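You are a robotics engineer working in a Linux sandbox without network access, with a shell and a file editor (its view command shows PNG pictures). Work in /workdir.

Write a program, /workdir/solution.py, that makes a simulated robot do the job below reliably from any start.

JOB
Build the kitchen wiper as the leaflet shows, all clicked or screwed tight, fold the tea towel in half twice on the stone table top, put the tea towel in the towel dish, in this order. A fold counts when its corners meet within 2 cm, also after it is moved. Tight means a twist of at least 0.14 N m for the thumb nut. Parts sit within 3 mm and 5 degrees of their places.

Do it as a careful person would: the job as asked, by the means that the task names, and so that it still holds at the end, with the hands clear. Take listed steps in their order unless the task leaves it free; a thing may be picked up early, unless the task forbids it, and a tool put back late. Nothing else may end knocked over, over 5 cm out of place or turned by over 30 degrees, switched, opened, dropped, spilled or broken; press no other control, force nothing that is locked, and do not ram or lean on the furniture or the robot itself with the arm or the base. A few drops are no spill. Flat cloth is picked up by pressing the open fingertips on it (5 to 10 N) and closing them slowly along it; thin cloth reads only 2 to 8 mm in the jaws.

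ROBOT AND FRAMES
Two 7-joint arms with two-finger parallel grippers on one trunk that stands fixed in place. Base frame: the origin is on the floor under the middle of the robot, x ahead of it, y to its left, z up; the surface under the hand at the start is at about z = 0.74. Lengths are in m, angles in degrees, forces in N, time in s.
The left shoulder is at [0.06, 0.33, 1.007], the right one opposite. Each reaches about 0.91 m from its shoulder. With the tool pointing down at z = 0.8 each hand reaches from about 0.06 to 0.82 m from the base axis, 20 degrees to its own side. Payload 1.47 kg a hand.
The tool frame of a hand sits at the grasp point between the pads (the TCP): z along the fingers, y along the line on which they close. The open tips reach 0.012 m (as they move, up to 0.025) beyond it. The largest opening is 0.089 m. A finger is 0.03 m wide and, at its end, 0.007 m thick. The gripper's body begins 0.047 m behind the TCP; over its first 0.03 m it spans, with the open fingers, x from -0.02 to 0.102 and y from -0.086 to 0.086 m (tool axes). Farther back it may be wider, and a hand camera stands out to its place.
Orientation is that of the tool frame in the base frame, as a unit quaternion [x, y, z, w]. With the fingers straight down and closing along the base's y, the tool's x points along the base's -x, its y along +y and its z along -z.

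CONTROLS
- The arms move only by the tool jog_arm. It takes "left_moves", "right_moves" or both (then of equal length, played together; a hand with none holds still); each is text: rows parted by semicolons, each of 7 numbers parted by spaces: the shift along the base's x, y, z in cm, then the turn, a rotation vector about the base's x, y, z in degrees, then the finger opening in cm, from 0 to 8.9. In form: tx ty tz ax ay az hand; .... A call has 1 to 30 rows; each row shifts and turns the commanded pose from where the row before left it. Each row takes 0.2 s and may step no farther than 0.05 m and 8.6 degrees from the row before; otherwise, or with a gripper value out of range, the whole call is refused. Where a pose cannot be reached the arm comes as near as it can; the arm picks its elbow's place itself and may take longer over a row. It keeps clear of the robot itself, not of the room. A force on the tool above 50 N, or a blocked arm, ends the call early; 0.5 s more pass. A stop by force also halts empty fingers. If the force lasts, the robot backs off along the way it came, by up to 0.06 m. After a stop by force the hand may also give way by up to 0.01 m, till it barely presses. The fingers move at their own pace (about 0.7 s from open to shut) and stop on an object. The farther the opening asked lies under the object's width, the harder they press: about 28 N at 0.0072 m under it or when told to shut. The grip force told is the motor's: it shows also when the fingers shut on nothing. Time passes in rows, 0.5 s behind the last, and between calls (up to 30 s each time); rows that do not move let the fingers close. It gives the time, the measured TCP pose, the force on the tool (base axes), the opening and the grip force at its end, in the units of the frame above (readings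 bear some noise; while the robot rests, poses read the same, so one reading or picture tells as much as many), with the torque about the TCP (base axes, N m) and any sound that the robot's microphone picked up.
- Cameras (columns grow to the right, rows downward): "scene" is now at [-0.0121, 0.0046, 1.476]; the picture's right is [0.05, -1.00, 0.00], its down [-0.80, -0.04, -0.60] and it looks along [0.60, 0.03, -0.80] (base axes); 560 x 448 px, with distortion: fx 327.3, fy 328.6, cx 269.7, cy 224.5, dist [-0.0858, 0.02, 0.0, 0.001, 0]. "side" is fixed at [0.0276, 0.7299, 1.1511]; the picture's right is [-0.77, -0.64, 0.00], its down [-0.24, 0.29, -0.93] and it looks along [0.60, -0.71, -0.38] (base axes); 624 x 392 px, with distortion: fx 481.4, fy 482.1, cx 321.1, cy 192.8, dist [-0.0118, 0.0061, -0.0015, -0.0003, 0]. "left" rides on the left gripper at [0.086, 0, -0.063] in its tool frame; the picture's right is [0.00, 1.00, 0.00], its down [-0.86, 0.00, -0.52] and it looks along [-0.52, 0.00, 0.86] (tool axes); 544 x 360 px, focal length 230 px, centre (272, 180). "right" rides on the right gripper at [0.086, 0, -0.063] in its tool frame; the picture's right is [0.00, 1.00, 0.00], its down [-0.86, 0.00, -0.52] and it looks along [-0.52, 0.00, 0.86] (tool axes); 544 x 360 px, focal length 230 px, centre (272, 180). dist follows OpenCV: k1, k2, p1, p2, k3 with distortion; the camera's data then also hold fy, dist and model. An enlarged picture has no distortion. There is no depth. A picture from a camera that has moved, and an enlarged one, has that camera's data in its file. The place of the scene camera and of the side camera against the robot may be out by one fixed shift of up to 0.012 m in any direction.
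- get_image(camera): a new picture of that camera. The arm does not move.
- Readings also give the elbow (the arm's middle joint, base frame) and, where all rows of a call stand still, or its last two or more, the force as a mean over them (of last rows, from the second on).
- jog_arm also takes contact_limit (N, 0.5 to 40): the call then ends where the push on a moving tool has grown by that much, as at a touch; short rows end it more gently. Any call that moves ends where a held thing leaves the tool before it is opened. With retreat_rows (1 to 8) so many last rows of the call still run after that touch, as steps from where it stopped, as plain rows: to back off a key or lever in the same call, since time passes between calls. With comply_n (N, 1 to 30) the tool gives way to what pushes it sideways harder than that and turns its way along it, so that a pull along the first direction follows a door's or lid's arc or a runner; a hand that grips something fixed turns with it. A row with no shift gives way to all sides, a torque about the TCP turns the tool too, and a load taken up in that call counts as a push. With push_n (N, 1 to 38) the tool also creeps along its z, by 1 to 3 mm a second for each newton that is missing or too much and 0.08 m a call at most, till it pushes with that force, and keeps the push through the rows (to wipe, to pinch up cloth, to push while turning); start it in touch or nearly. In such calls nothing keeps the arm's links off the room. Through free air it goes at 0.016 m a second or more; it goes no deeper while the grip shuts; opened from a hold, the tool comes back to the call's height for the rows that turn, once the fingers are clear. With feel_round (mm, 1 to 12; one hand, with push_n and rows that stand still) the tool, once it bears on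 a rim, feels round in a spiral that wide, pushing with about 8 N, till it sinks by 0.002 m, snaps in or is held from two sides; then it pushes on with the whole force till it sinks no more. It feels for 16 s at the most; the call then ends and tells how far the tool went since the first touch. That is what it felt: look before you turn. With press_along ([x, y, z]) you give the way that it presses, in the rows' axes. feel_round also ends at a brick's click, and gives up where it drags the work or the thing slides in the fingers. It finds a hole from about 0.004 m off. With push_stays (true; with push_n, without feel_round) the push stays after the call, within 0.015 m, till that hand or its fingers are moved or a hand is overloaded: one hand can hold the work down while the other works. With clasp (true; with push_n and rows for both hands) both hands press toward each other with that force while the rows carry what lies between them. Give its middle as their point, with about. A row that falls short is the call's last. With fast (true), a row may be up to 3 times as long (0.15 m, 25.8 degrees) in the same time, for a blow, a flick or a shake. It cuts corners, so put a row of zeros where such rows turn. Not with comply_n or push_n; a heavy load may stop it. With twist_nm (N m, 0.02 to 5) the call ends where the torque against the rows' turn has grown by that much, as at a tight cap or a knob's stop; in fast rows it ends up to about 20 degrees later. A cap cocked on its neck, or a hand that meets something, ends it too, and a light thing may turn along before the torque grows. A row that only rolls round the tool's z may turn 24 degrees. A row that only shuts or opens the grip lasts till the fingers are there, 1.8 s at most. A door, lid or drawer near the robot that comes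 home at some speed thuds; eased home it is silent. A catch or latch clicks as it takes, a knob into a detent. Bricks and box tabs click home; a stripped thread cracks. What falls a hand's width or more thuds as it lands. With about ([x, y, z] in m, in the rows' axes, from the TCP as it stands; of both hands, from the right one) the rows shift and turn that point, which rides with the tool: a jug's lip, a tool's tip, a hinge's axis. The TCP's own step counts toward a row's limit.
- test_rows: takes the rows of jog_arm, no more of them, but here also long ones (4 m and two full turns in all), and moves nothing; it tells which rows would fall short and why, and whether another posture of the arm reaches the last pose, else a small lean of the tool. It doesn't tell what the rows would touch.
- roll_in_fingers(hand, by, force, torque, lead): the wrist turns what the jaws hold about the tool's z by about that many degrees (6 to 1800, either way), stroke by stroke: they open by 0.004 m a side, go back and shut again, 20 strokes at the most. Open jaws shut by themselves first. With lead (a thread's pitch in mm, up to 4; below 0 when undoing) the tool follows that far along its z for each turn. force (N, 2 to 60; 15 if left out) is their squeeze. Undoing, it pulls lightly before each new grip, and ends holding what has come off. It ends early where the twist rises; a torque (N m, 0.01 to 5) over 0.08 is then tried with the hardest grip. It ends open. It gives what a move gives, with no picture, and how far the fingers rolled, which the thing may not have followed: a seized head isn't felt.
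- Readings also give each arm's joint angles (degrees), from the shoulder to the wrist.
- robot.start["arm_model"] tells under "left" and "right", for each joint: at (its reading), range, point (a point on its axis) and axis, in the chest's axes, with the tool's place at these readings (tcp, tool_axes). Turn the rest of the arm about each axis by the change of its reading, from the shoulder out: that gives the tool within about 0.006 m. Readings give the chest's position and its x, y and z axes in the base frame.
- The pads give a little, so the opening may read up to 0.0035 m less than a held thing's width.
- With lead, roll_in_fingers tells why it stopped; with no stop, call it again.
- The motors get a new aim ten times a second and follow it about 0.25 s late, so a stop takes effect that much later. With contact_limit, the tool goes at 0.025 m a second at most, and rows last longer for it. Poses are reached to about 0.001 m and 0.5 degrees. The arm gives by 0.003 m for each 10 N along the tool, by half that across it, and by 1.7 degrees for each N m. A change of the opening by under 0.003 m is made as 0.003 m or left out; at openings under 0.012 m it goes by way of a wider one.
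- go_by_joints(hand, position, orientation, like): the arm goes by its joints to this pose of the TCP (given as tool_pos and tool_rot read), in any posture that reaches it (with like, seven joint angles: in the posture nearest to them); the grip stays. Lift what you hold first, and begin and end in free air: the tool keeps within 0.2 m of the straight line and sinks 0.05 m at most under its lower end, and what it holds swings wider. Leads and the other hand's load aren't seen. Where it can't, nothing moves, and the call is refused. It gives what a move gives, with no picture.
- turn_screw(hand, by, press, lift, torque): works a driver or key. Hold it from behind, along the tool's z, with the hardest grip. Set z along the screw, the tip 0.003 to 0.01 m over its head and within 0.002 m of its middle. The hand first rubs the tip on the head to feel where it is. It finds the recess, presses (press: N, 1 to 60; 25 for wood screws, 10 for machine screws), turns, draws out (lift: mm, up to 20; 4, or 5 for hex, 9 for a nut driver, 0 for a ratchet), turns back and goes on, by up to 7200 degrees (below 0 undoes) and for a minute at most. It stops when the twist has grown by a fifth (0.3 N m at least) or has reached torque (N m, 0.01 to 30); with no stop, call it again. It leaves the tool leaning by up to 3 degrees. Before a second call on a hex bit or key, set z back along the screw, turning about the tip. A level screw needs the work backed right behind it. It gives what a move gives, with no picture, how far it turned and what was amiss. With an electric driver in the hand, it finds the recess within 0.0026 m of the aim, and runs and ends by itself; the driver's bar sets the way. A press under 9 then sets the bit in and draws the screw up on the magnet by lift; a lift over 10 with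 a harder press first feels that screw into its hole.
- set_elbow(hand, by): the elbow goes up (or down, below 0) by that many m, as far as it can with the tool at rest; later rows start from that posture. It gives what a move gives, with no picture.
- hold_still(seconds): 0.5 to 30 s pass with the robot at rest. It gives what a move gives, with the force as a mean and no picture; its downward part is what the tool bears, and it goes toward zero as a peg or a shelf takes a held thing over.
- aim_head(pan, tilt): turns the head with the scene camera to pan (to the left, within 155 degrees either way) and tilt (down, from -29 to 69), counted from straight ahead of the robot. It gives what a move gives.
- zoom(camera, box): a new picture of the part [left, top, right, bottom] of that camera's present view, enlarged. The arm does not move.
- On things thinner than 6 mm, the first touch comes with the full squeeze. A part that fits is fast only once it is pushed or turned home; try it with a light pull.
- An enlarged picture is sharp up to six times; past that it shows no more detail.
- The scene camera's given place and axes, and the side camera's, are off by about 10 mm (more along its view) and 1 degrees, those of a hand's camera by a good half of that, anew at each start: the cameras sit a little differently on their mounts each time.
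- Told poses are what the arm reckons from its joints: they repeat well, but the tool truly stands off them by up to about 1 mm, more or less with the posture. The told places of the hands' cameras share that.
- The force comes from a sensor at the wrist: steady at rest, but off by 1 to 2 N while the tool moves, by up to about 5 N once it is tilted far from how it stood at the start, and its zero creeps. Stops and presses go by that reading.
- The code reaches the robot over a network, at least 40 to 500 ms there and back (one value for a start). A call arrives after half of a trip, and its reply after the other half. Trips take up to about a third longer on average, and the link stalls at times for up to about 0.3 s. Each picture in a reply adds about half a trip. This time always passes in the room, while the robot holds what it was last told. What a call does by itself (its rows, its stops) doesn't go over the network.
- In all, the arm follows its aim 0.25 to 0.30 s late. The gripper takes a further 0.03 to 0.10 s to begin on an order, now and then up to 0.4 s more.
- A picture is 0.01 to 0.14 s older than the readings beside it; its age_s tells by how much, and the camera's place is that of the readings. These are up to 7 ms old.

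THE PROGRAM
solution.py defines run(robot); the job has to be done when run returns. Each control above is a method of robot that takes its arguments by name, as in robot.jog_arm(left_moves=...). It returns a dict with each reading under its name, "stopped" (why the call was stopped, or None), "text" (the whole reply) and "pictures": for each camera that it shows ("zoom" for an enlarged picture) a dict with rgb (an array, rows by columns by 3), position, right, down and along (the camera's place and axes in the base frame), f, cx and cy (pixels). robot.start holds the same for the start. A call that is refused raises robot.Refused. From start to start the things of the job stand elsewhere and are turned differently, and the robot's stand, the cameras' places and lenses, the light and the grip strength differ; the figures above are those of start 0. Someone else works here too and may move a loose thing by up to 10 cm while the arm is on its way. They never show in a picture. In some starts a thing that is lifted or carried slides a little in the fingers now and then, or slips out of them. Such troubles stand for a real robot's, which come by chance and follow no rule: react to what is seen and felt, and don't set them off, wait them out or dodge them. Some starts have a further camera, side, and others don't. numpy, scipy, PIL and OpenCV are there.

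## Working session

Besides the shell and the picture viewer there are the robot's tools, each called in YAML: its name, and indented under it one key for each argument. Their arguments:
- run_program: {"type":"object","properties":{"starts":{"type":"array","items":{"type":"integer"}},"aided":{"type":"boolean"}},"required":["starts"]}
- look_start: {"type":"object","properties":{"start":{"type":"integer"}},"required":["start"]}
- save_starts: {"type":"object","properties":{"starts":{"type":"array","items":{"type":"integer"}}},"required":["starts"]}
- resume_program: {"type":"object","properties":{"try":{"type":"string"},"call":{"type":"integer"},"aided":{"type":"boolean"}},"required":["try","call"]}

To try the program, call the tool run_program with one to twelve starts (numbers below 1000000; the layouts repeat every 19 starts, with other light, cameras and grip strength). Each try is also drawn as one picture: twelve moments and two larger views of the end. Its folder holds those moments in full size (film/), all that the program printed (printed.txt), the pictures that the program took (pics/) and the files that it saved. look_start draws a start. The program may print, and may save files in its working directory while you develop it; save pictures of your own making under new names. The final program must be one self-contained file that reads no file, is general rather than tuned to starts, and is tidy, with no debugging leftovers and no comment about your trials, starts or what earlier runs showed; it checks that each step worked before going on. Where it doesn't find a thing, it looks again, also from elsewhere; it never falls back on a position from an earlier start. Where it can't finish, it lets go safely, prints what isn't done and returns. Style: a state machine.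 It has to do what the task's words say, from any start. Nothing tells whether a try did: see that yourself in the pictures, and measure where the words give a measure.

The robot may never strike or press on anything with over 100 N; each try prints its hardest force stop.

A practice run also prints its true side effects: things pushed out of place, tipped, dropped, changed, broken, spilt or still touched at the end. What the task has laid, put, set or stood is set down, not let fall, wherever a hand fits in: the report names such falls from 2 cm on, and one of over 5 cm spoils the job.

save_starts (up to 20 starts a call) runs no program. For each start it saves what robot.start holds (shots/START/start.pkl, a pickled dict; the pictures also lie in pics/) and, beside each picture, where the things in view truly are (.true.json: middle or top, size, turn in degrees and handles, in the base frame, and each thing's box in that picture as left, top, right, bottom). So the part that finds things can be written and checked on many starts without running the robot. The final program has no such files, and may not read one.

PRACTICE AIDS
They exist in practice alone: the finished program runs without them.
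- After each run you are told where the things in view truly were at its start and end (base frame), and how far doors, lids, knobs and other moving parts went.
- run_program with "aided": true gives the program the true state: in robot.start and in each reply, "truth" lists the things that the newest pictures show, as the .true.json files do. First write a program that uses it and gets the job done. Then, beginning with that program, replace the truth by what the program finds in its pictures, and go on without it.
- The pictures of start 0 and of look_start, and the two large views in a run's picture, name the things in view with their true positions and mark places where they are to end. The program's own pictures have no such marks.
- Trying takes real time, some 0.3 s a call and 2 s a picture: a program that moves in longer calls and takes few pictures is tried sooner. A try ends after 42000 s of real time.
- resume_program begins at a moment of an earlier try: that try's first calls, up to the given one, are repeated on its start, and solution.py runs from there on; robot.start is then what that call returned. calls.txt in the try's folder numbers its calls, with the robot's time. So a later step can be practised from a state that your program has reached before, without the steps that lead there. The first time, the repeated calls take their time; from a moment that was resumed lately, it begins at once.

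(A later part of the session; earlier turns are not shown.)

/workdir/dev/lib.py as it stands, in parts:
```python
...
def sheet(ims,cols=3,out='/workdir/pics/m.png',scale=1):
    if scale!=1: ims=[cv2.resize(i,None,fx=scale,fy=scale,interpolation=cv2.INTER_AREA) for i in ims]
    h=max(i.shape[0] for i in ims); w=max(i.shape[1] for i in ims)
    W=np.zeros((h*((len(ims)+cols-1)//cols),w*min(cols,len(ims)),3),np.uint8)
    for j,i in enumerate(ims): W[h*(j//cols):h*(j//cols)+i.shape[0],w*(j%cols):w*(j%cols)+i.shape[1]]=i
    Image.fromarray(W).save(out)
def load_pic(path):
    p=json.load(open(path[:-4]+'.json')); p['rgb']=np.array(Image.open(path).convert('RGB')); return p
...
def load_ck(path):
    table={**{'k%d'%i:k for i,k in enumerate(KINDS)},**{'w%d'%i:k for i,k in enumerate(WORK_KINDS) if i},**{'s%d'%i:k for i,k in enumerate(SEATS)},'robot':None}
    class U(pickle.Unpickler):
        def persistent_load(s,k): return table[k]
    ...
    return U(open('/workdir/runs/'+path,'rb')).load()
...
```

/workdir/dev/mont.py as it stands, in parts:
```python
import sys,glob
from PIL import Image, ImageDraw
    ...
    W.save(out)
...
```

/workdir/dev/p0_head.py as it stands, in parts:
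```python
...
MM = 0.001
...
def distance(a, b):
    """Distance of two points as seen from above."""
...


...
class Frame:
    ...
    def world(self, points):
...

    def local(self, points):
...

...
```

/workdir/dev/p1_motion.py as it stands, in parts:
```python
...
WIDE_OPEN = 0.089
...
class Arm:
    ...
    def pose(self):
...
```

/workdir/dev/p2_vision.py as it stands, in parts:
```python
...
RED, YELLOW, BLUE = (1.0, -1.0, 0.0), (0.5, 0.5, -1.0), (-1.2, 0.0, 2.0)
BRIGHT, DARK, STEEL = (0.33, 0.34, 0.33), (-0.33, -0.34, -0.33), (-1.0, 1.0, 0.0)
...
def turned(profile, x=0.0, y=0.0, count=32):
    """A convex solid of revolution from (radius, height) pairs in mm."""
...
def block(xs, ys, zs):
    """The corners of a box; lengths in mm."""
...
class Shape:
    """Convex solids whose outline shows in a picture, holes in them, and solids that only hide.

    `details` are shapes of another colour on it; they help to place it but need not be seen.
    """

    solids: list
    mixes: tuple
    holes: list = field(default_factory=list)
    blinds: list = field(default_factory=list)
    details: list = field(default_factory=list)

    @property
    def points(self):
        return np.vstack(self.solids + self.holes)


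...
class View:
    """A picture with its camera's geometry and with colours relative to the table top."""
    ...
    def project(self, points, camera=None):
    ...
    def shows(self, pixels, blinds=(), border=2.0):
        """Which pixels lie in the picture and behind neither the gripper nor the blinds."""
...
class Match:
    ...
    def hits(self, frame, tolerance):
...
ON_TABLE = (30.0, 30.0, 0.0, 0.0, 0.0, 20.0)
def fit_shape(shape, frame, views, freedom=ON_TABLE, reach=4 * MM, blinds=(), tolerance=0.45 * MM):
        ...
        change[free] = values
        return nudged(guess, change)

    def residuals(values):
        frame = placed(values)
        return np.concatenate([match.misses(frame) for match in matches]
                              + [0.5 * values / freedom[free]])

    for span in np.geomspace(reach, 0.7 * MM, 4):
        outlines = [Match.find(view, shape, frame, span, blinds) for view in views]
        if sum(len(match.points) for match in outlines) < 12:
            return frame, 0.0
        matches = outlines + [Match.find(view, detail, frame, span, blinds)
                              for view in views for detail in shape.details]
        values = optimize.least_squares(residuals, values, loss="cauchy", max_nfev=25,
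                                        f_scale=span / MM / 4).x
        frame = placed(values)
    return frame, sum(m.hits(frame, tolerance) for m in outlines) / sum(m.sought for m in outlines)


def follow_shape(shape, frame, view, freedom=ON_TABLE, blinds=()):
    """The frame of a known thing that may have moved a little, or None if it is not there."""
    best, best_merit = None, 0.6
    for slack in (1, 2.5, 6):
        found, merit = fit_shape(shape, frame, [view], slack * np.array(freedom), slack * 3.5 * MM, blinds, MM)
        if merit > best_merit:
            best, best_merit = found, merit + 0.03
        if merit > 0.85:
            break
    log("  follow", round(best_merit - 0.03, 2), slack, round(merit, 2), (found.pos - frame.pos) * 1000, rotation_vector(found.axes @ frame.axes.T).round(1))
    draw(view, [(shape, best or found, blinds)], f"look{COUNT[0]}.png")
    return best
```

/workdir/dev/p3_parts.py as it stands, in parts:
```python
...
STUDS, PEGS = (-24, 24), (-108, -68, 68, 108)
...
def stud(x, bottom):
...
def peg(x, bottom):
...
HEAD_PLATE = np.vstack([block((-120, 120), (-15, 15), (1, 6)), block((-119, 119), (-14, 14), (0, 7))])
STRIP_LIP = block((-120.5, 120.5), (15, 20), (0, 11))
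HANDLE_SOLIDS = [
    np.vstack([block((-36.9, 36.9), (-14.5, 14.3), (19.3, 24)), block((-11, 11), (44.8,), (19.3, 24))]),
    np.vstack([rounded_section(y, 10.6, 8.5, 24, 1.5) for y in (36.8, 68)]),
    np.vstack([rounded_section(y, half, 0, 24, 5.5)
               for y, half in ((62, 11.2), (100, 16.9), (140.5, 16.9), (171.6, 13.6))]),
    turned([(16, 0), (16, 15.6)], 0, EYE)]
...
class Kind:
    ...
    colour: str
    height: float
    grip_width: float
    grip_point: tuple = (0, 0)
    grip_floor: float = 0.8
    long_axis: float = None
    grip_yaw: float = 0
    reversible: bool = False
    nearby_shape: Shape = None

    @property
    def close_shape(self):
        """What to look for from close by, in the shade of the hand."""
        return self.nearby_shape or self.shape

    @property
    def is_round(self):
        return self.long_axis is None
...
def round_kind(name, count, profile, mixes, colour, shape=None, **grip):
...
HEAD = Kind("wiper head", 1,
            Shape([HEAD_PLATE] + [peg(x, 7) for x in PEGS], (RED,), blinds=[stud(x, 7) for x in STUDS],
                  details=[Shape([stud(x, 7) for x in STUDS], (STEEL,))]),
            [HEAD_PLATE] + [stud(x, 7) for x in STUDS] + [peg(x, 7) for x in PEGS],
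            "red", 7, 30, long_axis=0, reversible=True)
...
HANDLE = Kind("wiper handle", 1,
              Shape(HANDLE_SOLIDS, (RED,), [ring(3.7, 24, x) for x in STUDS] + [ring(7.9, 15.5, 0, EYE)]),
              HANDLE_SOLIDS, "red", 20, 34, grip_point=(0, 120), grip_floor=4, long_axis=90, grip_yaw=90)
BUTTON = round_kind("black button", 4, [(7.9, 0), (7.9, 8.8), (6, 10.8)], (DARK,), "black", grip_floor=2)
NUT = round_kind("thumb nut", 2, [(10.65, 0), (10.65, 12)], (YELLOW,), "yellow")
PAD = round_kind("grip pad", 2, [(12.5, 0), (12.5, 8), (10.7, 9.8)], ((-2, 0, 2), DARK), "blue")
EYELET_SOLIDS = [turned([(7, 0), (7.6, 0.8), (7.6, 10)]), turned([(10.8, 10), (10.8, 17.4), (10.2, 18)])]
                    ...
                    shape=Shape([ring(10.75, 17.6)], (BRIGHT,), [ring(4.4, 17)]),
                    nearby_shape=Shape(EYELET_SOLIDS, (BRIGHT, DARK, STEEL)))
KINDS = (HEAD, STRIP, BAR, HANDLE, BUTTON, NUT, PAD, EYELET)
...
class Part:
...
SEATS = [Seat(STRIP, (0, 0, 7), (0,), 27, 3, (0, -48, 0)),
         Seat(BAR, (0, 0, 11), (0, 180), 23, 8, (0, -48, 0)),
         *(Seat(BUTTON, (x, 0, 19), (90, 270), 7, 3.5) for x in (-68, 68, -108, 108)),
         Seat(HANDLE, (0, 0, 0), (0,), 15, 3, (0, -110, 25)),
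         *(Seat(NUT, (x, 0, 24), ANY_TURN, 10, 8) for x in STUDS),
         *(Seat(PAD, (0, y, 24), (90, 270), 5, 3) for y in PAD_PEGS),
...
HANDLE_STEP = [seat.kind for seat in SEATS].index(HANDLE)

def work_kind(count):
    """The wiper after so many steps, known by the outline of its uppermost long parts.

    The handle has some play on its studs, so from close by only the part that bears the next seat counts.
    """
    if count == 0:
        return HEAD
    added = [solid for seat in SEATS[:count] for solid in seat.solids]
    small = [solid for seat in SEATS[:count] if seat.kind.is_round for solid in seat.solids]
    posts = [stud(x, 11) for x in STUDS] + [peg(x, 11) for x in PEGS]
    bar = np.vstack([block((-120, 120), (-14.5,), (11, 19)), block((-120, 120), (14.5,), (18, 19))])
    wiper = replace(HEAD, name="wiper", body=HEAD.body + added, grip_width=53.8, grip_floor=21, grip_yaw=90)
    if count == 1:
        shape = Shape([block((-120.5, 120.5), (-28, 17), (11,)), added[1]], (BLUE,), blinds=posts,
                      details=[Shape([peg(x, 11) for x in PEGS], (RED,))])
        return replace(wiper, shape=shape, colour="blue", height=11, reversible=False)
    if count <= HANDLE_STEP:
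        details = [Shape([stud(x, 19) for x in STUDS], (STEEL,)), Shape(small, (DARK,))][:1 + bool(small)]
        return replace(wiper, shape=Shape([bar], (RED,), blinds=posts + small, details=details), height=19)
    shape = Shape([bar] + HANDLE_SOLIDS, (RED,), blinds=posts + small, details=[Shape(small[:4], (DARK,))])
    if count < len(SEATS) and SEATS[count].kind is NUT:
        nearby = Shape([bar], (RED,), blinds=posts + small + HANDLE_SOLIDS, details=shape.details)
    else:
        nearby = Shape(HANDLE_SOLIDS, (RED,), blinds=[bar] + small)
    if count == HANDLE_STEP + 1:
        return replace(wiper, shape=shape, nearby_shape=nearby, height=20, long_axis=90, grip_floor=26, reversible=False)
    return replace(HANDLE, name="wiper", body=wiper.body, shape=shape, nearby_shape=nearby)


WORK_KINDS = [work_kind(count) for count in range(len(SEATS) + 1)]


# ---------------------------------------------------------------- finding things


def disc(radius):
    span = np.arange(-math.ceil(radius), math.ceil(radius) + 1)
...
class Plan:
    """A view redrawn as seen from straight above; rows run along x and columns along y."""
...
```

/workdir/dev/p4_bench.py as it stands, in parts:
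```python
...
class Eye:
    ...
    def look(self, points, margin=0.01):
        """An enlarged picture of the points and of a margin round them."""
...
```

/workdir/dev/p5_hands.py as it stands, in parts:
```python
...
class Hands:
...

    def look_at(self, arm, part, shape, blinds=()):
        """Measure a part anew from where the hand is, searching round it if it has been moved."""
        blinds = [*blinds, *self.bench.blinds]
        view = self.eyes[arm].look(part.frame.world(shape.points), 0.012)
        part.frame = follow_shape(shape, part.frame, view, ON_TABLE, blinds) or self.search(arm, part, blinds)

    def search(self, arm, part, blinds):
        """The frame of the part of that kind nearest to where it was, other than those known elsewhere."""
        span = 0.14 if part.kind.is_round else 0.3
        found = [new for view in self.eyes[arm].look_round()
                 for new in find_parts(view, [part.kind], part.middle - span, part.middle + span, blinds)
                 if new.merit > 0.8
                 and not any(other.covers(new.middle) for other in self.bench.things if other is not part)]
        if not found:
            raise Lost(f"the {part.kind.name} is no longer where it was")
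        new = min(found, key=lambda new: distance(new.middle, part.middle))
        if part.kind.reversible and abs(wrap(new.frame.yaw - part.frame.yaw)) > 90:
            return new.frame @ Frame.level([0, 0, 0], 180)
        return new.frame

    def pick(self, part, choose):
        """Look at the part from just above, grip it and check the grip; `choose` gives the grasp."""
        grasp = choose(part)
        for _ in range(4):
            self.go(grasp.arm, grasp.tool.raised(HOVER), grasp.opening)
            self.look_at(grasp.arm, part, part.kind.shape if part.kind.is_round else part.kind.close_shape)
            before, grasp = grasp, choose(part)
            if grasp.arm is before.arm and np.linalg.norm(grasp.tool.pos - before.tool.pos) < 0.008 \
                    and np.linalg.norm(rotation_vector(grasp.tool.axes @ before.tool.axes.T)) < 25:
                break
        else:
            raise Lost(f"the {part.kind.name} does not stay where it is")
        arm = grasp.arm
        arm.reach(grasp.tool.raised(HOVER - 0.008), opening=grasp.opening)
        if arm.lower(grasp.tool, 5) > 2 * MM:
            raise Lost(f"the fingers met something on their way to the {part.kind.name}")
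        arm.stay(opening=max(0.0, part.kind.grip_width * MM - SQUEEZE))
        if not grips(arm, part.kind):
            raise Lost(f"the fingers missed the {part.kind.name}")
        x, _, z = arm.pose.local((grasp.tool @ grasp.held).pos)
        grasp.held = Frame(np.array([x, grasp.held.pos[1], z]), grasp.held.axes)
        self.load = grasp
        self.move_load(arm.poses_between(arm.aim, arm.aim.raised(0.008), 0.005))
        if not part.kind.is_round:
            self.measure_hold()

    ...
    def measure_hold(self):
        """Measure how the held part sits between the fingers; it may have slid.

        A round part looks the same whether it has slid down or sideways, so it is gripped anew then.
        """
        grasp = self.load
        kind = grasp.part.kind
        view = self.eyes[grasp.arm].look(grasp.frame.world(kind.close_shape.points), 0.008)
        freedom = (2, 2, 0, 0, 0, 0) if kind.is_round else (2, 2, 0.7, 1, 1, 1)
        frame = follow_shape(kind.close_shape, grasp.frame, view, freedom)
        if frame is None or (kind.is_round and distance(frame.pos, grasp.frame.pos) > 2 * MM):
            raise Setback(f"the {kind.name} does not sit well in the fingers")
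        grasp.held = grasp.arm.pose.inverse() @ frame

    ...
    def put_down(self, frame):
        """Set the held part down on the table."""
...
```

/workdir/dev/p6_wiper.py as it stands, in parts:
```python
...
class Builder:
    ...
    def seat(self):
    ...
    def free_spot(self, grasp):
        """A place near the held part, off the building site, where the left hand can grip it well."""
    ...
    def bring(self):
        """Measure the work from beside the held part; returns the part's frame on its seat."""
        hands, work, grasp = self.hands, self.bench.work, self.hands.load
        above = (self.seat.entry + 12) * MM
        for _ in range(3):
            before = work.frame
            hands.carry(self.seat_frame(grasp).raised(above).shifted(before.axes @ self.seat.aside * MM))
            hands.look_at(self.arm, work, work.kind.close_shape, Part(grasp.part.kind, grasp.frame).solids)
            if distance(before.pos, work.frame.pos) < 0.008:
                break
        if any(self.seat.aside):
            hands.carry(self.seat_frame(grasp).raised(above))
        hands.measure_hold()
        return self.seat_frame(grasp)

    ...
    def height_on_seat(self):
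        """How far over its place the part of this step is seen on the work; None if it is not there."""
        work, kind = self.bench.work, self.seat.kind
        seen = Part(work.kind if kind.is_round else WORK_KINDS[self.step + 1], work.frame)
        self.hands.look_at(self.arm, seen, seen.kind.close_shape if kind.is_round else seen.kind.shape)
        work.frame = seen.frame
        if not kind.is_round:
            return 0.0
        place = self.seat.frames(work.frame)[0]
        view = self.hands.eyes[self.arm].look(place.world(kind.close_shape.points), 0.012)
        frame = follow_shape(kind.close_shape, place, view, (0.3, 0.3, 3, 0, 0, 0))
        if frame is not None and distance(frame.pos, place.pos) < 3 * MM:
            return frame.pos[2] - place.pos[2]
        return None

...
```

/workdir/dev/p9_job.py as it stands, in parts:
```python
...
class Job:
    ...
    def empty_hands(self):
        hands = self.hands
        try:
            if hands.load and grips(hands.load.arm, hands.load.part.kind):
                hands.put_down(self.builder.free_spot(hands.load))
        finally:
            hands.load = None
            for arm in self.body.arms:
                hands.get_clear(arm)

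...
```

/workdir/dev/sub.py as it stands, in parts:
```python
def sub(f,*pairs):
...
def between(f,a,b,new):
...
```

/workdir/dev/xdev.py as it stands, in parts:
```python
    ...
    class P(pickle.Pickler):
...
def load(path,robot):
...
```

```bash
cd /workdir/runs; grep -B14 "SETBACK the thumb nut does not sit" 025_start0/log.txt | cut -c1-170; grep -B12 -m1 "SETBACK the wiper does not sit" 025_start0/log.txt | cut -c1-170; echo; grep -B22 -m1 "SETBACK the wiper is no" 025_start1/log.txt | cut -c1-170
```

```text
STATE take_part 8 thumb nut
308 t512.7 jog_ l 9  [0.6535 0.0994 0.8114] y130.0 l0.3 F [ 0.1 -0.4  0.7] Tz 0.01 g 0.0344 0.0 
309 zoom left [213, 161, 330, 238]
  follow 1.0 1 1.0 [-0.4331  0.08    0.    ] [ 0.  0. -1.]
310 t514.3 jog_ l 1  [0.653  0.1005 0.8036] y130.0 l0.3 F [ 0.2 -0.1  0.3] Tz 0.01 g 0.0344 0.0 
311 t516.6 jog_ l 8 {'contact_limit': 5} [0.6536 0.1001 0.7652] y130.0 l0.3 F [ 0.2 -0.1  0.1] Tz 0.01 g 0.0344 0.0 
312 t518.5 jog_ l 1  [0.6535 0.1    0.7652] y130.0 l0.3 F [0.2 0.  0. ] Tz 0.01 g 0.0215 27.8 
313 t519.6 jog_ l 2  [0.6529 0.1001 0.7731] y130.0 l0.3 F [ 0.1  0.  -0.1] Tz 0.01 g 0.0215 27.2 
STATE fit_part 8 
314 t523.2 jog_ l 14  [0.5319 0.1206 0.8108] y122.9 l0.3 F [ 0.2  0.2 -0.2] Tz 0.01 g 0.0215 28.0 
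315 zoom left [14, 0, 530, 342]
  follow 0.98 1 0.98 [0.1553 0.8594 0.    ] [0.  0.  0.1]
316 zoom left [213, 216, 332, 295]
  follow 0.57 6 0.52 [-0.2349  0.4679  0.    ] [0. 0. 0.]
SETBACK the thumb nut does not sit well in the fingers
STATE plan 8 
site 1.08 [0.488 0.19  0.74 ] -60 from [0.5185 0.142  0.74  ] -57
STATE move_work 8 
338 t566.1 jog_ l 18  [0.6183 0.2067 0.8131] y-147.1 l0.3 F [ 0.3 -0.1  0.5] Tz 0.0 g 0.0474 0.1 
339 zoom left [117, 150, 434, 360]
  follow 0.95 1 0.95 [-1.2622 -0.8814  0.    ] [0. 0. 0.]
340 t567.4 jog_ l 1  [0.6171 0.2066 0.8051] y-147.1 l0.3 F [0.3 0.2 0.2] Tz 0.01 g 0.0474 0.1 
341 t569.8 jog_ l 8 {'contact_limit': 5} [0.6166 0.2064 0.7685] y-147.1 l0.1 F [0.2 0.3 0.4] Tz 0.01 g 0.0474 0.1 
342 t571.4 jog_ l 1  [0.6166 0.2064 0.7688] y-147.1 l0.1 F [-0.1  0.3  0.6] Tz 0.0 g 0.034 27.6 
343 t572.6 jog_ l 2  [0.6171 0.2069 0.7772] y-147.1 l0.6 F [ 0.3  0.3 -2. ] Tz 0.0 g 0.034 27.0 
344 zoom left [87, 111, 463, 360]
  follow 0.57 6 0.0 [0. 0. 0.] [0. 0. 0.]
SETBACK the wiper does not sit well in the fingers

317 t558.8 jog_ l 13 {'twist_nm': 0.08} [0.602  0.2041 0.7943] y-72.0 l0.3 F [-1.  -0.3  0. ] Tz 0.0 g 0.0204 27.9 stopped in row 3 (left hand): the torque grew by the am
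318 t560.6 jog_ l 1  [0.6028 0.2048 0.7957] y-72.0 l0.4 F [-1.   0.1 -0.1] Tz -0.01 g 0.0204 27.7 
319 t562.7 jog_ l 1  [0.6025 0.2063 0.7956] y-72.0 l0.4 F [-0.8  0.1  0. ] Tz -0.01 g 0.0296 0.1 
320 t563.7 jog_ l 1  [0.6025 0.2061 0.7958] y-72.0 l0.4 F [-0.8  0.1 -0.2] Tz 0.0 g 0.0296 0.0 
321 t564.7 jog_ l 1  [0.6025 0.2061 0.7958] y-72.0 l0.4 F [-0.7  0.1 -0.2] Tz 0.0 g 0.0296 0.1 
322 t565.9 jog_ l 1  [0.6025 0.2061 0.7959] y-72.0 l0.1 F [ 0.1  0.  -0.1] Tz 0.0 g 0.0204 28.1 
323 t566.9 jog_ l 1  [0.6024 0.2061 0.7958] y-72.0 l0.4 F [-4.   1.8 12.5] Tz 0.0 g 0.0204 28.6 
324 t568.0 jog_ l 16 {'twist_nm': 0.19} [0.6021 0.2058 0.7955] y-73.2 l0.4 F [-2.4 -0.2  1.1] Tz -0.05 g 0.0204 27.8 stopped in row 3 (left hand): the torque grew by the 
325 t569.0 jog_ l 1  [0.6025 0.2059 0.7955] y-73.1 l0.4 F [-1.9 -0.5 -0.1] Tz -0.02 g 0.0204 28.1 
326 t570.2 jog_ l 1  [0.6029 0.2051 0.7954] y-73.1 l0.3 F [-0.9  0.1 -0.1] Tz 0.01 g 0.0296 0.2 
327 t571.3 jog_ l 1  [0.6033 0.2049 0.8203] y-73.1 l0.4 F [-0.8 -0.1 -0.2] Tz 0.0 g 0.0296 0.0 
328 t572.3 jog_ l 1  [0.6024 0.2058 0.8151] y-73.1 l0.2 F [-0.8  0.   0. ] Tz 0.0 g 0.0296 0.0 
329 t573.5 jog_ l 1  [0.6022 0.2056 0.8141] y-73.1 l0.2 F [-0.9  0.1 -0.1] Tz -0.01 g 0.0 22.6 
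330 t575.8 jog_ l 6 {'contact_limit': 4} [0.6021 0.2051 0.8011] y-73.1 l0.2 F [-1.1 -0.1  0.4] Tz 0.01 g 0.0 22.5 stopped in row 6 (left hand): TOUCH
  top 0.39999999999995856
331 t576.8 jog_ l 1  [0.6009 0.2054 0.8304] y-73.1 l0.2 F [-1.  -0.3 -0.4] Tz 0.0 g 0.0 22.4 
STATE check_part 7 
332 zoom left [0, 18, 431, 303]
  follow 0.57 6 0.26 [ 1.1096 -1.0266  0.    ] [ 0.   0.  11.2]
333 zoom left [0, 0, 299, 252]
334 zoom left [245, 0, 544, 252]
335 zoom left [120, 119, 424, 360]
SETBACK the wiper is no longer where it was
```

```bash
cd /workdir/runs; python3 ../dev/mont.py 3 0.6 025_start0/look316.png 025_start0/look344.png 025_start1/look332.png $(ls 025_start1/look2[3-6]*.png | tail -3); awk '/STATE take_part 6/{f=1} /STATE screw_part/{f=0} f' 025_start1/log.txt | grep -vE "zoom" | cut -c1-150 | head -40
```

```text
STATE take_part 6 wiper handle
227 t395.2 jog_ l 14  [0.6362 0.2858 0.8138] y-179.9 l0.2 F [-0.9 -0.3  0.1] Tz -0.01 g 0.0476 0.0 
  follow 1.0 1 1.0 [-0.7208 -0.0385  0.    ] [ 0.   0.  -0.2]
229 t396.6 jog_ l 1  [0.6351 0.286  0.8055] y-179.8 l0.3 F [-1.3  0.   0.3] Tz -0.01 g 0.0476 0.0 
230 t398.9 jog_ l 8 {'contact_limit': 5} [0.6355 0.286  0.7684] y-179.8 l0.2 F [-0.9  0.1  0.4] Tz -0.01 g 0.0476 0.1 
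231 t400.7 jog_ l 1  [0.635  0.2864 0.7685] y-179.9 l0.2 F [-1.3  0.   0.2] Tz 0.0 g 0.034 27.7 
232 t401.9 jog_ l 2  [0.6347 0.2862 0.7764] y-179.9 l0.2 F [-1.3 -0.2 -0.7] Tz -0.01 g 0.034 27.3 
  follow 1.0 1 1.0 [-0.0156 -1.6458  0.5013] [ 0.1 -0.   0.5]
STATE fit_part 6 
234 t406.7 jog_ l 18  [0.5777 0.1963 0.8207] y89.7 l0.1 F [-0.9 -0.1 -0.5] Tz 0.01 g 0.034 27.4 
  follow 0.97 1 0.97 [ 0.4102 -0.0428  0.    ] [0.  0.  0.3]
236 t410.3 jog_ l 12  [0.5788 0.0848 0.7949] y89.7 l0.1 F [-1.2 -0.3 -0.4] Tz -0.01 g 0.034 27.3 
  follow 0.99 1 0.99 [  0.8529  -0.0318 -12.7167] [-4.2 -0.1 -0.3]
238 t411.9 jog_ l 1  [0.5792 0.0831 0.7974] y89.8 l4.2 F [-1.1 -0.1 -0.5] Tz -0.02 g 0.034 27.6 
239 t413.1 jog_ l 2  [0.5781 0.0831 0.7901] y90.3 l4.1 F [-1.2 -0.2 -0.5] Tz -0.02 g 0.034 27.4 
240 t414.1 jog_ l 1  [0.5789 0.083  0.7899] y89.8 l4.1 F [-1.3 -0.2 -0.5] Tz -0.02 g 0.034 27.0 
  off [ 0.3959  0.0762 17.8297] [-0.1632 -0.2141 -0.3335]
241 t417.1 jog_ l 10 {'contact_limit': 5} [0.5794 0.0829 0.7721] y89.8 l4.2 F [-1.1 -0.5  0.3] Tz -0.01 g 0.034 27.8 stopped in row 10 (left hand): TO
  left [ 0.8959 -0.0238  0.0297]
242 t418.4 jog_ l 1  [0.5794 0.083  0.7721] y89.8 l4.2 F [-1.2 -0.4  0.1] Tz -0.01 g 0.04 0.1 
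243 t419.3 jog_ l 1  [0.5784 0.0834 0.8022] y89.8 l4.2 F [-1.   0.1  0.2] Tz 0.0 g 0.04 0.0 
STATE check_part 6 
  follow 1.0 1 1.0 [1.7079 0.3538 0.    ] [ 0.   0.  -0.3]
CHECKPOINT 244 plan
STATE plan 7 
STATE take_part 7 thumb nut
245 t421.4 jog_ l 1  [0.5792 0.0832 0.8295] y89.8 l4.2 F [-0.8 -0.1 -0.1] Tz -0.02 g 0.04 0.0 
246 t425.6 jog_ l 17  [0.5778 0.4153 0.8107] y-160.2 l0.3 F [-0.9  0.   0.5] Tz 0.0 g 0.034 0.1 
  follow 1.0 1 1.0 [-0.2178 -0.6102  0.    ] [0.  0.  1.1]
248 t427.2 jog_ l 1  [0.5772 0.4153 0.8023] y-160.1 l0.4 F [-1.  -0.3  0.1] Tz -0.01 g 0.034 0.0 
249 t429.6 jog_ l 8 {'contact_limit': 5} [0.5775 0.4155 0.7655] y-159.7 l0.3 F [-0.9  0.   0.1] Tz -0.01 g 0.034 0.0 
250 t431.4 jog_ l 1  [0.5772 0.416  0.7658] y-159.7 l0.2 F [-0.9  0.2  0.3] Tz 0.0 g 0.0212 27.4 
251 t432.6 jog_ l 2  [0.5771 0.4158 0.7735] y-159.7 l0.2 F [-0.9 -0.1 -0.4] Tz -0.01 g 0.0212 27.9 
STATE fit_part 7 
252 t436.8 jog_ l 17  [0.6027 0.2045 0.8118] y179.8 l0.3 F [-0.9  0.1 -0.4] Tz 0.0 g 0.0212 27.7 
  follow 0.83 6 0.82 [-0.9033 -0.1959  0.    ] [ 0.  0. -0.]
  follow 0.76 6 0.76 [ 0.1041 -0.1603  0.    ] [0. 0. 0.]
255 t438.7 jog_ l 1  [0.6016 0.2044 0.81  ] y179.8 l0.3 F [-1.   0.1 -0.3] Tz -0.01 g 0.0212 27.3 
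256 t439.9 jog_ l 2  [0.6017 0.2045 0.8027] y179.8 l0.3 F [-1.1  0.3 -0.3] Tz 0.0 g 0.0212 27.6 
257 t440.9 jog_ l 1  [0.6019 0.2058 0.8029] y-179.7 l0.3 F [-1.  -0.1 -0.3] Tz -0.01 g 0.0212 27.9 
```

View /workdir/pics/m.png

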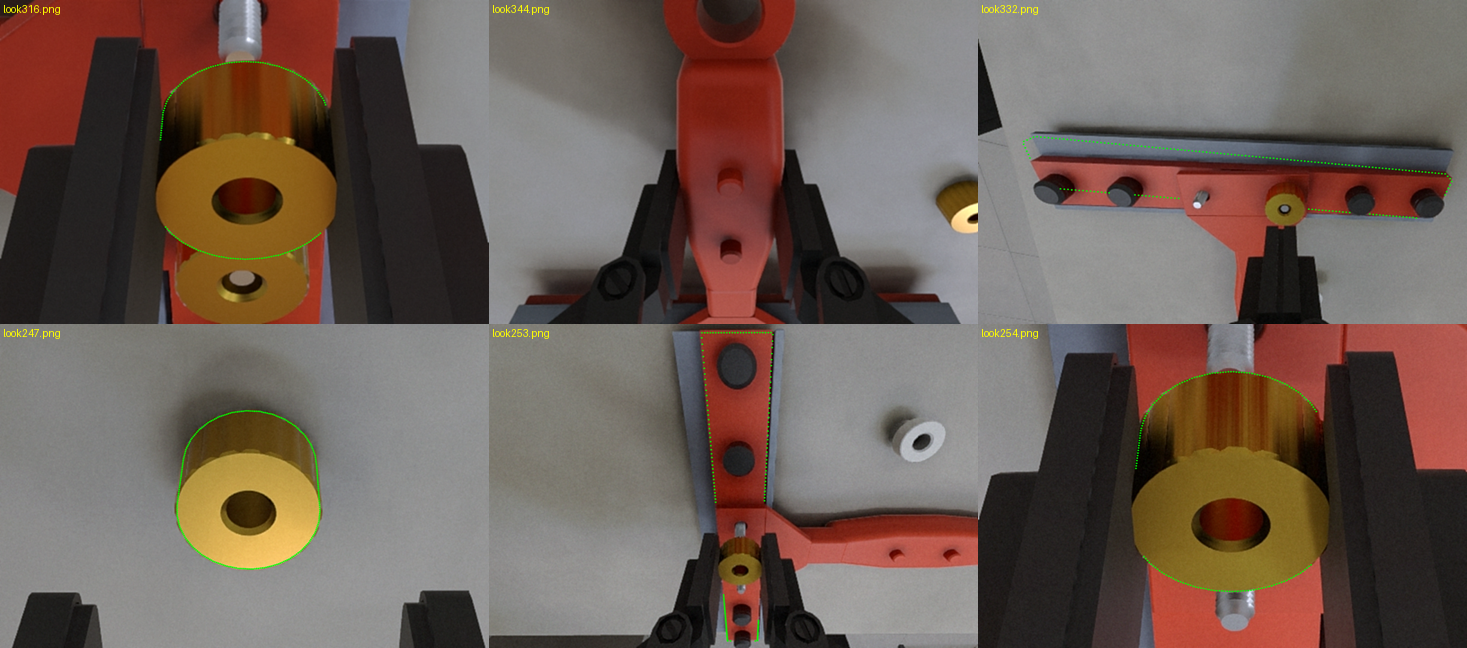

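```bash
cd /workdir/runs; grep -B12 -A28 -m1 "SETBACK the black button slipped" 025_start10/log.txt | grep -v zoom| cut -c1-150; grep -A3 "STATE take_part 5" 025_start10/log.txt | grep zoom | head -3; grep -B5 -m1 "slipped" 025_start5/log.txt | cut -c1-150;  grep -B5 "nut slipped" 025_start5/log.txt | cut -c1-150
```

```text
CHECKPOINT 149 plan
STATE plan 5 
STATE take_part 5 black button
150 t239.5 jog_ l 15  [0.5204 0.4717 0.8123] y-150.2 l0.3 F [0.2 0.1 0.3] Tz 0.0 g 0.0288 0.1 
  follow 1.0 1 1.0 [-0.2059 -2.4097  0.    ] [0.  0.  5.5]
152 t240.7 jog_ l 1  [0.5192 0.4691 0.8042] y-150.2 l0.2 F [0.2 0.4 0.3] Tz 0.0 g 0.0288 0.0 
153 t243.0 jog_ l 8 {'contact_limit': 5} [0.5198 0.4689 0.7671] y-150.2 l0.2 F [-0.1  0.3  0.4] Tz 0.01 g 0.0288 0.1 
154 t244.8 jog_ l 1  [0.5196 0.4693 0.7672] y-149.9 l0.1 F [0.  0.2 0. ] Tz 0.0 g 0.0161 19.4 
155 t245.9 jog_ l 2  [0.5196 0.4694 0.775 ] y-149.9 l0.1 F [0.2 0.4 0.1] Tz -0.01 g 0.0161 20.0 
STATE fit_part 5 
156 t249.0 jog_ l 21  [0.5094 0.2803 0.7999] y-168.3 l0.3 F [0.1 0.3 0.1] Tz 0.0 g 0.0077 0.1 stopped in row 14 (left hand): the held thing left the t
SETBACK the black button slipped out of the fingers
CHECKPOINT 156 recover
STATE recover 5 
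157 t249.9 jog_ l 1  [0.5088 0.2806 0.8298] y-168.2 l0.3 F [ 0.3  0.4 -0.2] Tz -0.01 g 0.0077 0.1 
158 t256.1 jog_ l 27  [0.3598 0.0804 1.0802] y-0.0 l0.2 F [0.4 0.4 0. ] Tz 0.0 g 0.0889 0.1 
162 t261.5 jog_ l 21  [0.5989 0.1005 1.0793] y130.0 l20.2 F [-0.1  0.   0.1] Tz 0.0 g 0.0889 0.0 
166 t266.5 jog_ l 19  [0.6392 0.3306 1.0797] y-145.2 l20.0 F [ 0.2  0.1 -0.1] Tz -0.01 g 0.0889 0.1 
170 t272.4 jog_ l 23  [0.3595 0.4195 1.0794] y-20.2 l0.0 F [0.3 0.4 0.1] Tz 0.0 g 0.0889 0.0 
   wiper handle [0.4145 0.2842 0.74  ] -89.9 0.95 [([0.509, 0.285, 0.754], -90.0, 0)]
   black button [0.5322 0.3214 0.74  ] 0.6 1.0 [([0.533, 0.321, 0.745], 42.0, 180)]
   thumb nut [0.6666 0.2629 0.74  ] -33.6 1.0 [([0.668, 0.264, 0.746], -76.0, 0)]
   thumb nut [0.6502 0.3129 0.74  ] -32.5 1.0 [([0.651, 0.314, 0.746], -127.0, 0)]
   grip pad [0.5804 0.1228 0.74  ] 34.6 1.0 [([0.582, 0.124, 0.745], 150.0, 0)]
   grip pad [0.5699 0.0447 0.74  ] 1.0 1.0 [([0.571, 0.046, 0.745], -111.0, 0)]
   hanging eyelet [0.598  0.1784 0.74  ] 3.6 1.0 [([0.599, 0.179, 0.749], 153.0, 0)]
   wiper [0.5132 0.0971 0.74  ] 94.4 0.0 []
CHECKPOINT 173 plan
151 zoom left [216, 148, 319, 216]
175 zoom left [223, 152, 316, 213]
232 zoom left [222, 153, 315, 214]
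75 t137.1 jog_ l 2  [0.5974 0.0351 0.7732] y98.9 l0.2 F [ 0.2  0.  -0.5] Tz 0.0 g 0.0289 22.4 
76 zoom left [0, 0, 544, 360]
  follow 1.0 1 1.0 [ 0.2977 -0.0072  0.7115] [-0.3  0.  -0. ]
STATE fit_part 1 
77 t138.9 jog_ l 22  [0.5783 0.037  0.8225] y98.9 l0.3 F [ 0.4  0.1 -0.1] Tz 0.0 g 0.0203 0.0 stopped in row 5 (left hand): the held thing left the to
SETBACK the clamp bar slipped out of the fingers
319 t521.7 jog_ l 8 {'contact_limit': 5} [0.6367 0.3557 0.7663] y-140.0 l0.3 F [ 0.3  0.1 -0.4] Tz 0.01 g 0.0339 0.0 
320 t522.8 jog_ l 1  [0.6365 0.3557 0.7661] y-140.0 l0.2 F [ 0.5  0.  -0.6] Tz 0.01 g 0.0218 23.1 
321 t523.9 jog_ l 2  [0.6365 0.3557 0.7738] y-140.0 l0.3 F [ 0.5  0.1 -0.9] Tz 0.0 g 0.0218 22.3 
STATE fit_part 8 
322 t527.9 jog_ l 27  [0.5206 0.2394 0.7771] y-153.8 l0.2 F [0.5 0.1 0.3] Tz 0.0 g 0.0133 0.1 stopped in row 13 (left hand): the held thing left the t
SETBACK the thumb nut slipped out of the fingers
```

```bash
cd /workdir/dev; python3 - <<'E'
from sub import *
sub('p2_vision.py',
('''    `details` are shapes of another colour on it; they help to place it but need not be seen.
''','''    `details` are shapes of another colour on it; they help to place it but need not be seen.
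    `play` is how far its pieces may stand off one another.
'''),
("""    details: list = field(default_factory=list)
""","""    details: list = field(default_factory=list)
    play: float = 0.0
"""),
("for span in np.geomspace(reach, 0.7 * MM, 4):","for span in np.geomspace(reach, 0.7 * MM + shape.play, 4):"),
("m.hits(frame, tolerance) for m in outlines","m.hits(frame, tolerance + shape.play) for m in outlines"),
("def follow_shape(shape, frame, view, freedom=ON_TABLE, blinds=()):","def follow_shape(shape, frame, view, freedom=ON_TABLE, blinds=(), least_merit=0.6):"),
("best, best_merit = None, 0.6","best, best_merit = None, least_merit"))
sub('p3_parts.py',
("    nearby_shape: Shape = None\n","    shaded_shape: Shape = None\n"),
('''        """What to look for from close by, in the shade of the hand."""
        return self.nearby_shape or self.shape''','''        """Its look on the work, in the shade of the hand."""
        return self.shaded_shape or self.shape'''),
("nearby_shape=Shape(EYELET_SOLIDS","shaded_shape=Shape(EYELET_SOLIDS"),
("""NUT = round_kind("thumb nut", 2, [(10.65, 0), (10.65, 12)], (YELLOW,), "yellow")""",
"""NUT = round_kind("thumb nut", 2, [(10.65, 0), (10.65, 12)], (YELLOW,), "yellow",
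                 shaded_shape=Shape([turned([(10.65, 0), (10.65, 12)])], (YELLOW, STEEL, DARK)))"""))
between('p3_parts.py','def work_kind(count):','# ---------------------------------------------------------------- finding things','''def work_kind(count):
    """The wiper after so many steps, known by the outline of its uppermost long parts."""
    if count == 0:
        return HEAD
    added = [solid for seat in SEATS[:count] for solid in seat.solids]
    small = [solid for seat in SEATS[:count] if seat.kind.is_round for solid in seat.solids]
    posts = [stud(x, 11) for x in STUDS] + [peg(x, 11) for x in PEGS]
    wiper = replace(HEAD, name="wiper", body=HEAD.body + added, grip_width=53.8, grip_floor=21, grip_yaw=90)
    if count == 1:
        shape = Shape([block((-120.5, 120.5), (-28, 17), (11,)), added[1]], (BLUE,), blinds=posts,
                      details=[Shape([peg(x, 11) for x in PEGS], (RED,))])
        return replace(wiper, shape=shape, colour="blue", height=11, reversible=False)
    if count <= HANDLE_STEP:
        details = [Shape([stud(x, 19) for x in STUDS], (STEEL,)), Shape(small, (DARK,))][:1 + bool(small)]
        return replace(wiper, shape=Shape([SEATED_BAR], (RED,), blinds=posts + small, details=details), height=19)
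    shape = Shape([SEATED_BAR] + HANDLE_SOLIDS, (RED,), blinds=posts + small,
                  details=[Shape(small[:4], (DARK,))], play=1.5 * MM)
    if count == HANDLE_STEP + 1:
        return replace(wiper, shape=shape, height=20, long_axis=90, grip_floor=26, reversible=False)
    return replace(HANDLE, name="wiper", body=wiper.body, shape=shape)


WORK_KINDS = [work_kind(count) for count in range(len(SEATS) + 1)]


def bearer_shape(step):
    """The outline of what bears the seat of a step; the handle has some play on the studs."""
    whole = WORK_KINDS[step].shape
    if step <= HANDLE_STEP:
        return whole
    if SEATS[step].kind is NUT:
        return replace(whole, solids=[SEATED_BAR], blinds=whole.blinds + HANDLE_SOLIDS, play=0.0)
    return Shape(HANDLE_SOLIDS, (RED,), blinds=whole.blinds + [SEATED_BAR])


''')
sub('p3_parts.py',("STRIP_LIP = block(","SEATED_BAR = np.vstack([block((-120, 120), (-14.5,), (11, 19)), block((-120, 120), (14.5,), (18, 19))])\nSTRIP_LIP = block("))
between('p5_hands.py','    def look_at(self','    def search(self','''    def look_at(self, arm, part, shape, blinds=()):
        """Measure a part anew from where the hand is, searching round it if it has been moved."""
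        blinds = [*blinds, *self.bench.blinds]
        for _ in range(2):
            view = self.eyes[arm].look(part.frame.world(shape.points), 0.012)
            frame = follow_shape(shape, part.frame, view, ON_TABLE, blinds)
            part.frame = frame or self.search(arm, part, blinds)
            if frame:
                break

''')
sub('p5_hands.py',("part.kind.shape if part.kind.is_round else part.kind.close_shape)","part.kind.shape)"),
("if new.merit > 0.8\n","if new.merit > (0.6 if part is self.bench.work else 0.8)\n"),
("follow_shape(kind.close_shape, grasp.frame, view, freedom)","follow_shape(kind.close_shape, grasp.frame, view, freedom, least_merit=0.45)"),
("""        x, _, z = arm.pose.local((grasp.tool @ grasp.held).pos)
""","""        part.frame = grasp.tool @ grasp.held
        x, _, z = arm.pose.local(part.frame.pos)
"""))
sub('p6_wiper.py',("work.kind.close_shape, Part(","bearer_shape(self.step), Part("),
("seen.kind.close_shape if kind.is_round else seen.kind.shape)","bearer_shape(self.step) if kind.is_round else seen.kind.shape)"))
sub('p9_job.py',("hands.put_down(self.builder.free_spot(hands.load))","hands.put_down(hands.load.part.frame)"))
E
cat > t_f.py <<'E'
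from lib import *
import matplotlib
E
python3 t_f.py 2>&1 | tail -1
cat > t_f.py <<'E'
from lib import *
ims=[]
for s,ck in ((4,None),(15,None),(14,None),(17,None)):
    f=sorted(glob.glob(f'/workdir/runs/025_start{s}/ck*.pkl'))[0]; job=load_ck(f[14:]); b=job.bench
    im=np.full((500,800,3),200,np.uint8); P=lambda p:(int((0.75-p[1])*600),int((1.0-p[0])*600))
    for pts,c in ((b.towel,None),(b.dish,(60,60,60)),(b.leaflet.sheet(60,45),(255,255,255))):
        for p in pts[np.argsort(pts[:,2])]: cv2.circle(im,P(p),1,c or (0,int(80+(p[2]-.74)*3500),0),-1)
    for t in b.things:
        for p in t.tops: cv2.circle(im,P(p),1,(200,0,0),-1)
    for a in job.body.arms: cv2.circle(im,P(a.shoulder),int(.725*600),(0,0,255),1)
    cv2.line(im,P((b.front,.75)),P((b.front,-.6)),(0,0,0))
    ims.append(im); print(s,len(b.parts),b.leaflet.foot.pos,b.leaflet.foot.yaw,b.leaflet.slope,b.leaflet.half_width,b.front,b.left_end)
sheet(ims,2,scale=0.9)
E
python3 t_f.py
```

```text
ModuleNotFoundError: No module named 'matplotlib'
4 12 [0.8465 0.2626 0.74  ] 2.891276643906073 0.5814232751672512 0.2588231887916486 0.392 0.5867733021895769
15 12 [0.7598 0.245  0.74  ] 1.540425456840004 0.5794610888484518 0.2566325008713387 0.29000000000000004 0.5172377910686372
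14 12 [0.8844 0.2532 0.74  ] 0.5277912322650605 0.5735872594880786 0.26881284144490447 0.392 0.57677325917962
17 11 [0.8661 0.2724 0.74  ] -3.192089891290794 0.5909626282589278 0.27750007763837603 0.39 0.5294235380205561
```

View /workdir/pics/m.png

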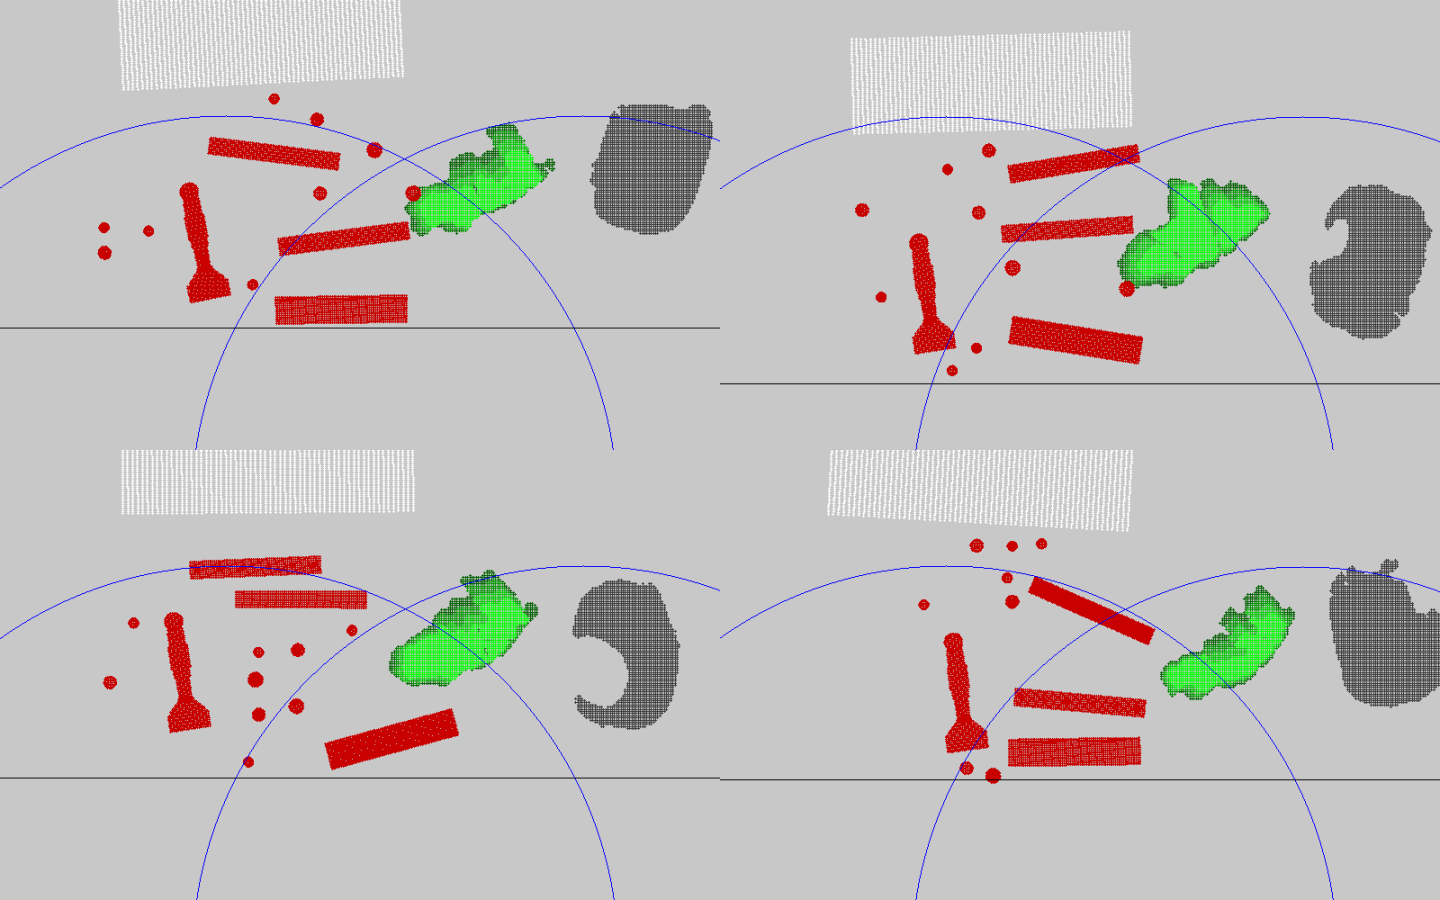

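```bash
cd /workdir/dev; cat > t_g.py <<'E'
from lib import *
ims=[]
for s,c in ((4,(0.641,-0.015)),(15,(0.467,0.0)),(17,(0.864,-0.004))):
    f=sorted(glob.glob(f'/workdir/runs/025_start{s}/ck*.pkl'))[0]; job=load_ck(f[14:])
    best=[]
    for g in sorted(glob.glob(f'/workdir/runs/025_start{s}/pics/*zoom.png'))[:25]:
        v=View(load_pic(g)); p=np.array([*c,.745]); px=v.project(p)
        if (px>20).all() and (px<v.size-20).all(): best.append((distance(v.camera.pos,p),v))
    for _,v in sorted(best,key=lambda x:x[0])[:2]:
        pl=Plan(v,np.array(c)-0.1,np.array(c)+0.1,.745,0.0005); ims.append(np.clip(pl.raw*140,0,255).astype(np.uint8)[::-1,::-1])
sheet(ims[0::2]+ims[1::2],3)
E
python3 t_g.py
```

```text
(no output)
```

View /workdir/pics/m.png

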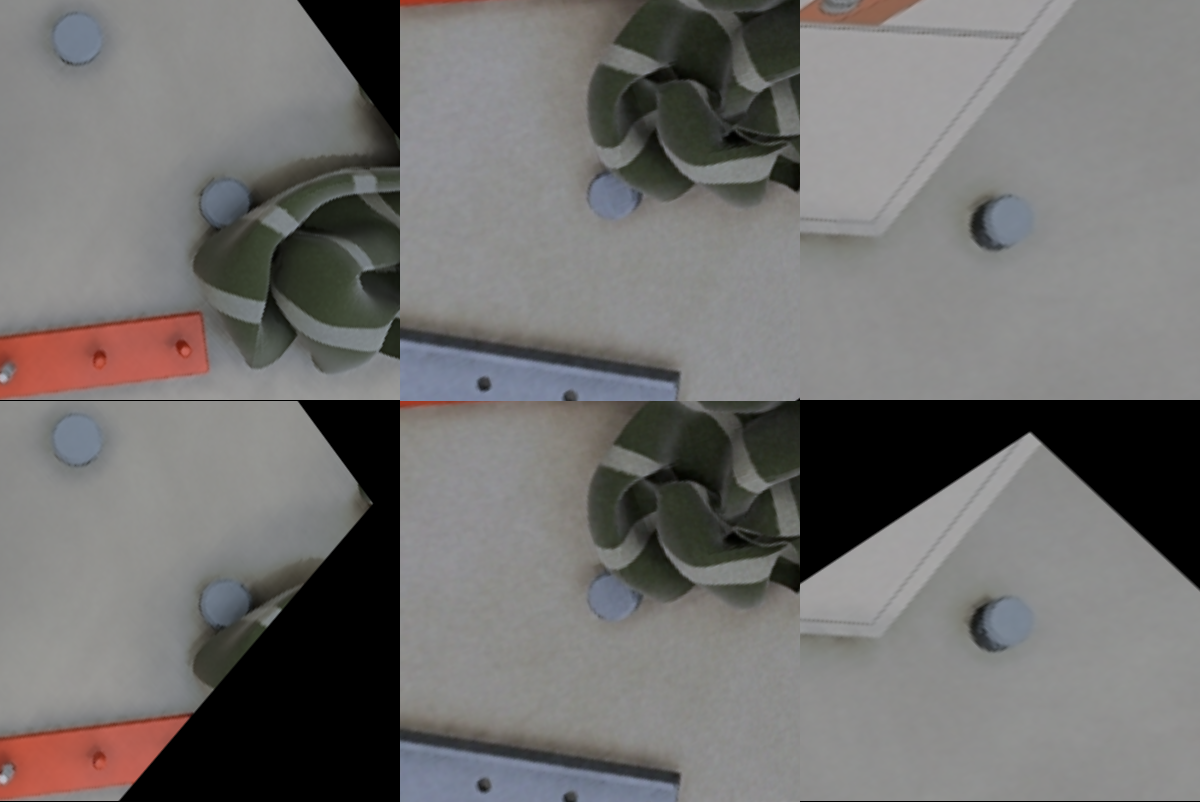

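```bash
cd /workdir/dev; cat > t_h.py <<'E'
from lib import *
def survey_views(run):
    f=sorted(glob.glob(f'/workdir/runs/{run}/ck*.pkl'))[0]; job=load_ck(f[14:]); eye=job.hands.eyes[job.body.left]
    return job,[View(load_pic(g),eye.error,WIDE_OPEN) for g in sorted(glob.glob(f'/workdir/runs/{run}/pics/*zoom.png'))[:12]]
def rect(lf,views):
    across,up=np.meshgrid(np.arange(-0.34,0.34,0.002),np.arange(0.32,-0.02,-0.002))
    pts=lf.foot.world(np.stack([lf.slope*up,across,up],-1)); out=[]
    for v in views:
        px=v.project(pts).astype(np.float32); im=cv2.remap(v.colour,px[...,0],px[...,1],cv2.INTER_LINEAR)
        ok=v.shows(px.reshape(-1,2)).reshape(up.shape); im[~ok]=np.nan; out.append(im)
    return np.array(out)
if __name__=='__main__':
    import warnings; warnings.simplefilter('ignore')
    ims=[]
    for s in (0,1,4,5,6,9,10,11,12,14,15,17):
        job,views=survey_views(f'025_start{s}'); r=rect(job.bench.leaflet,views)
        ims.append(np.clip(np.nan_to_num(np.nanmedian(r,0))*140,0,255).astype(np.uint8)[:,::-1])
    sheet(ims,4)
E
python3 t_h.py
```

```text
(no output)
```

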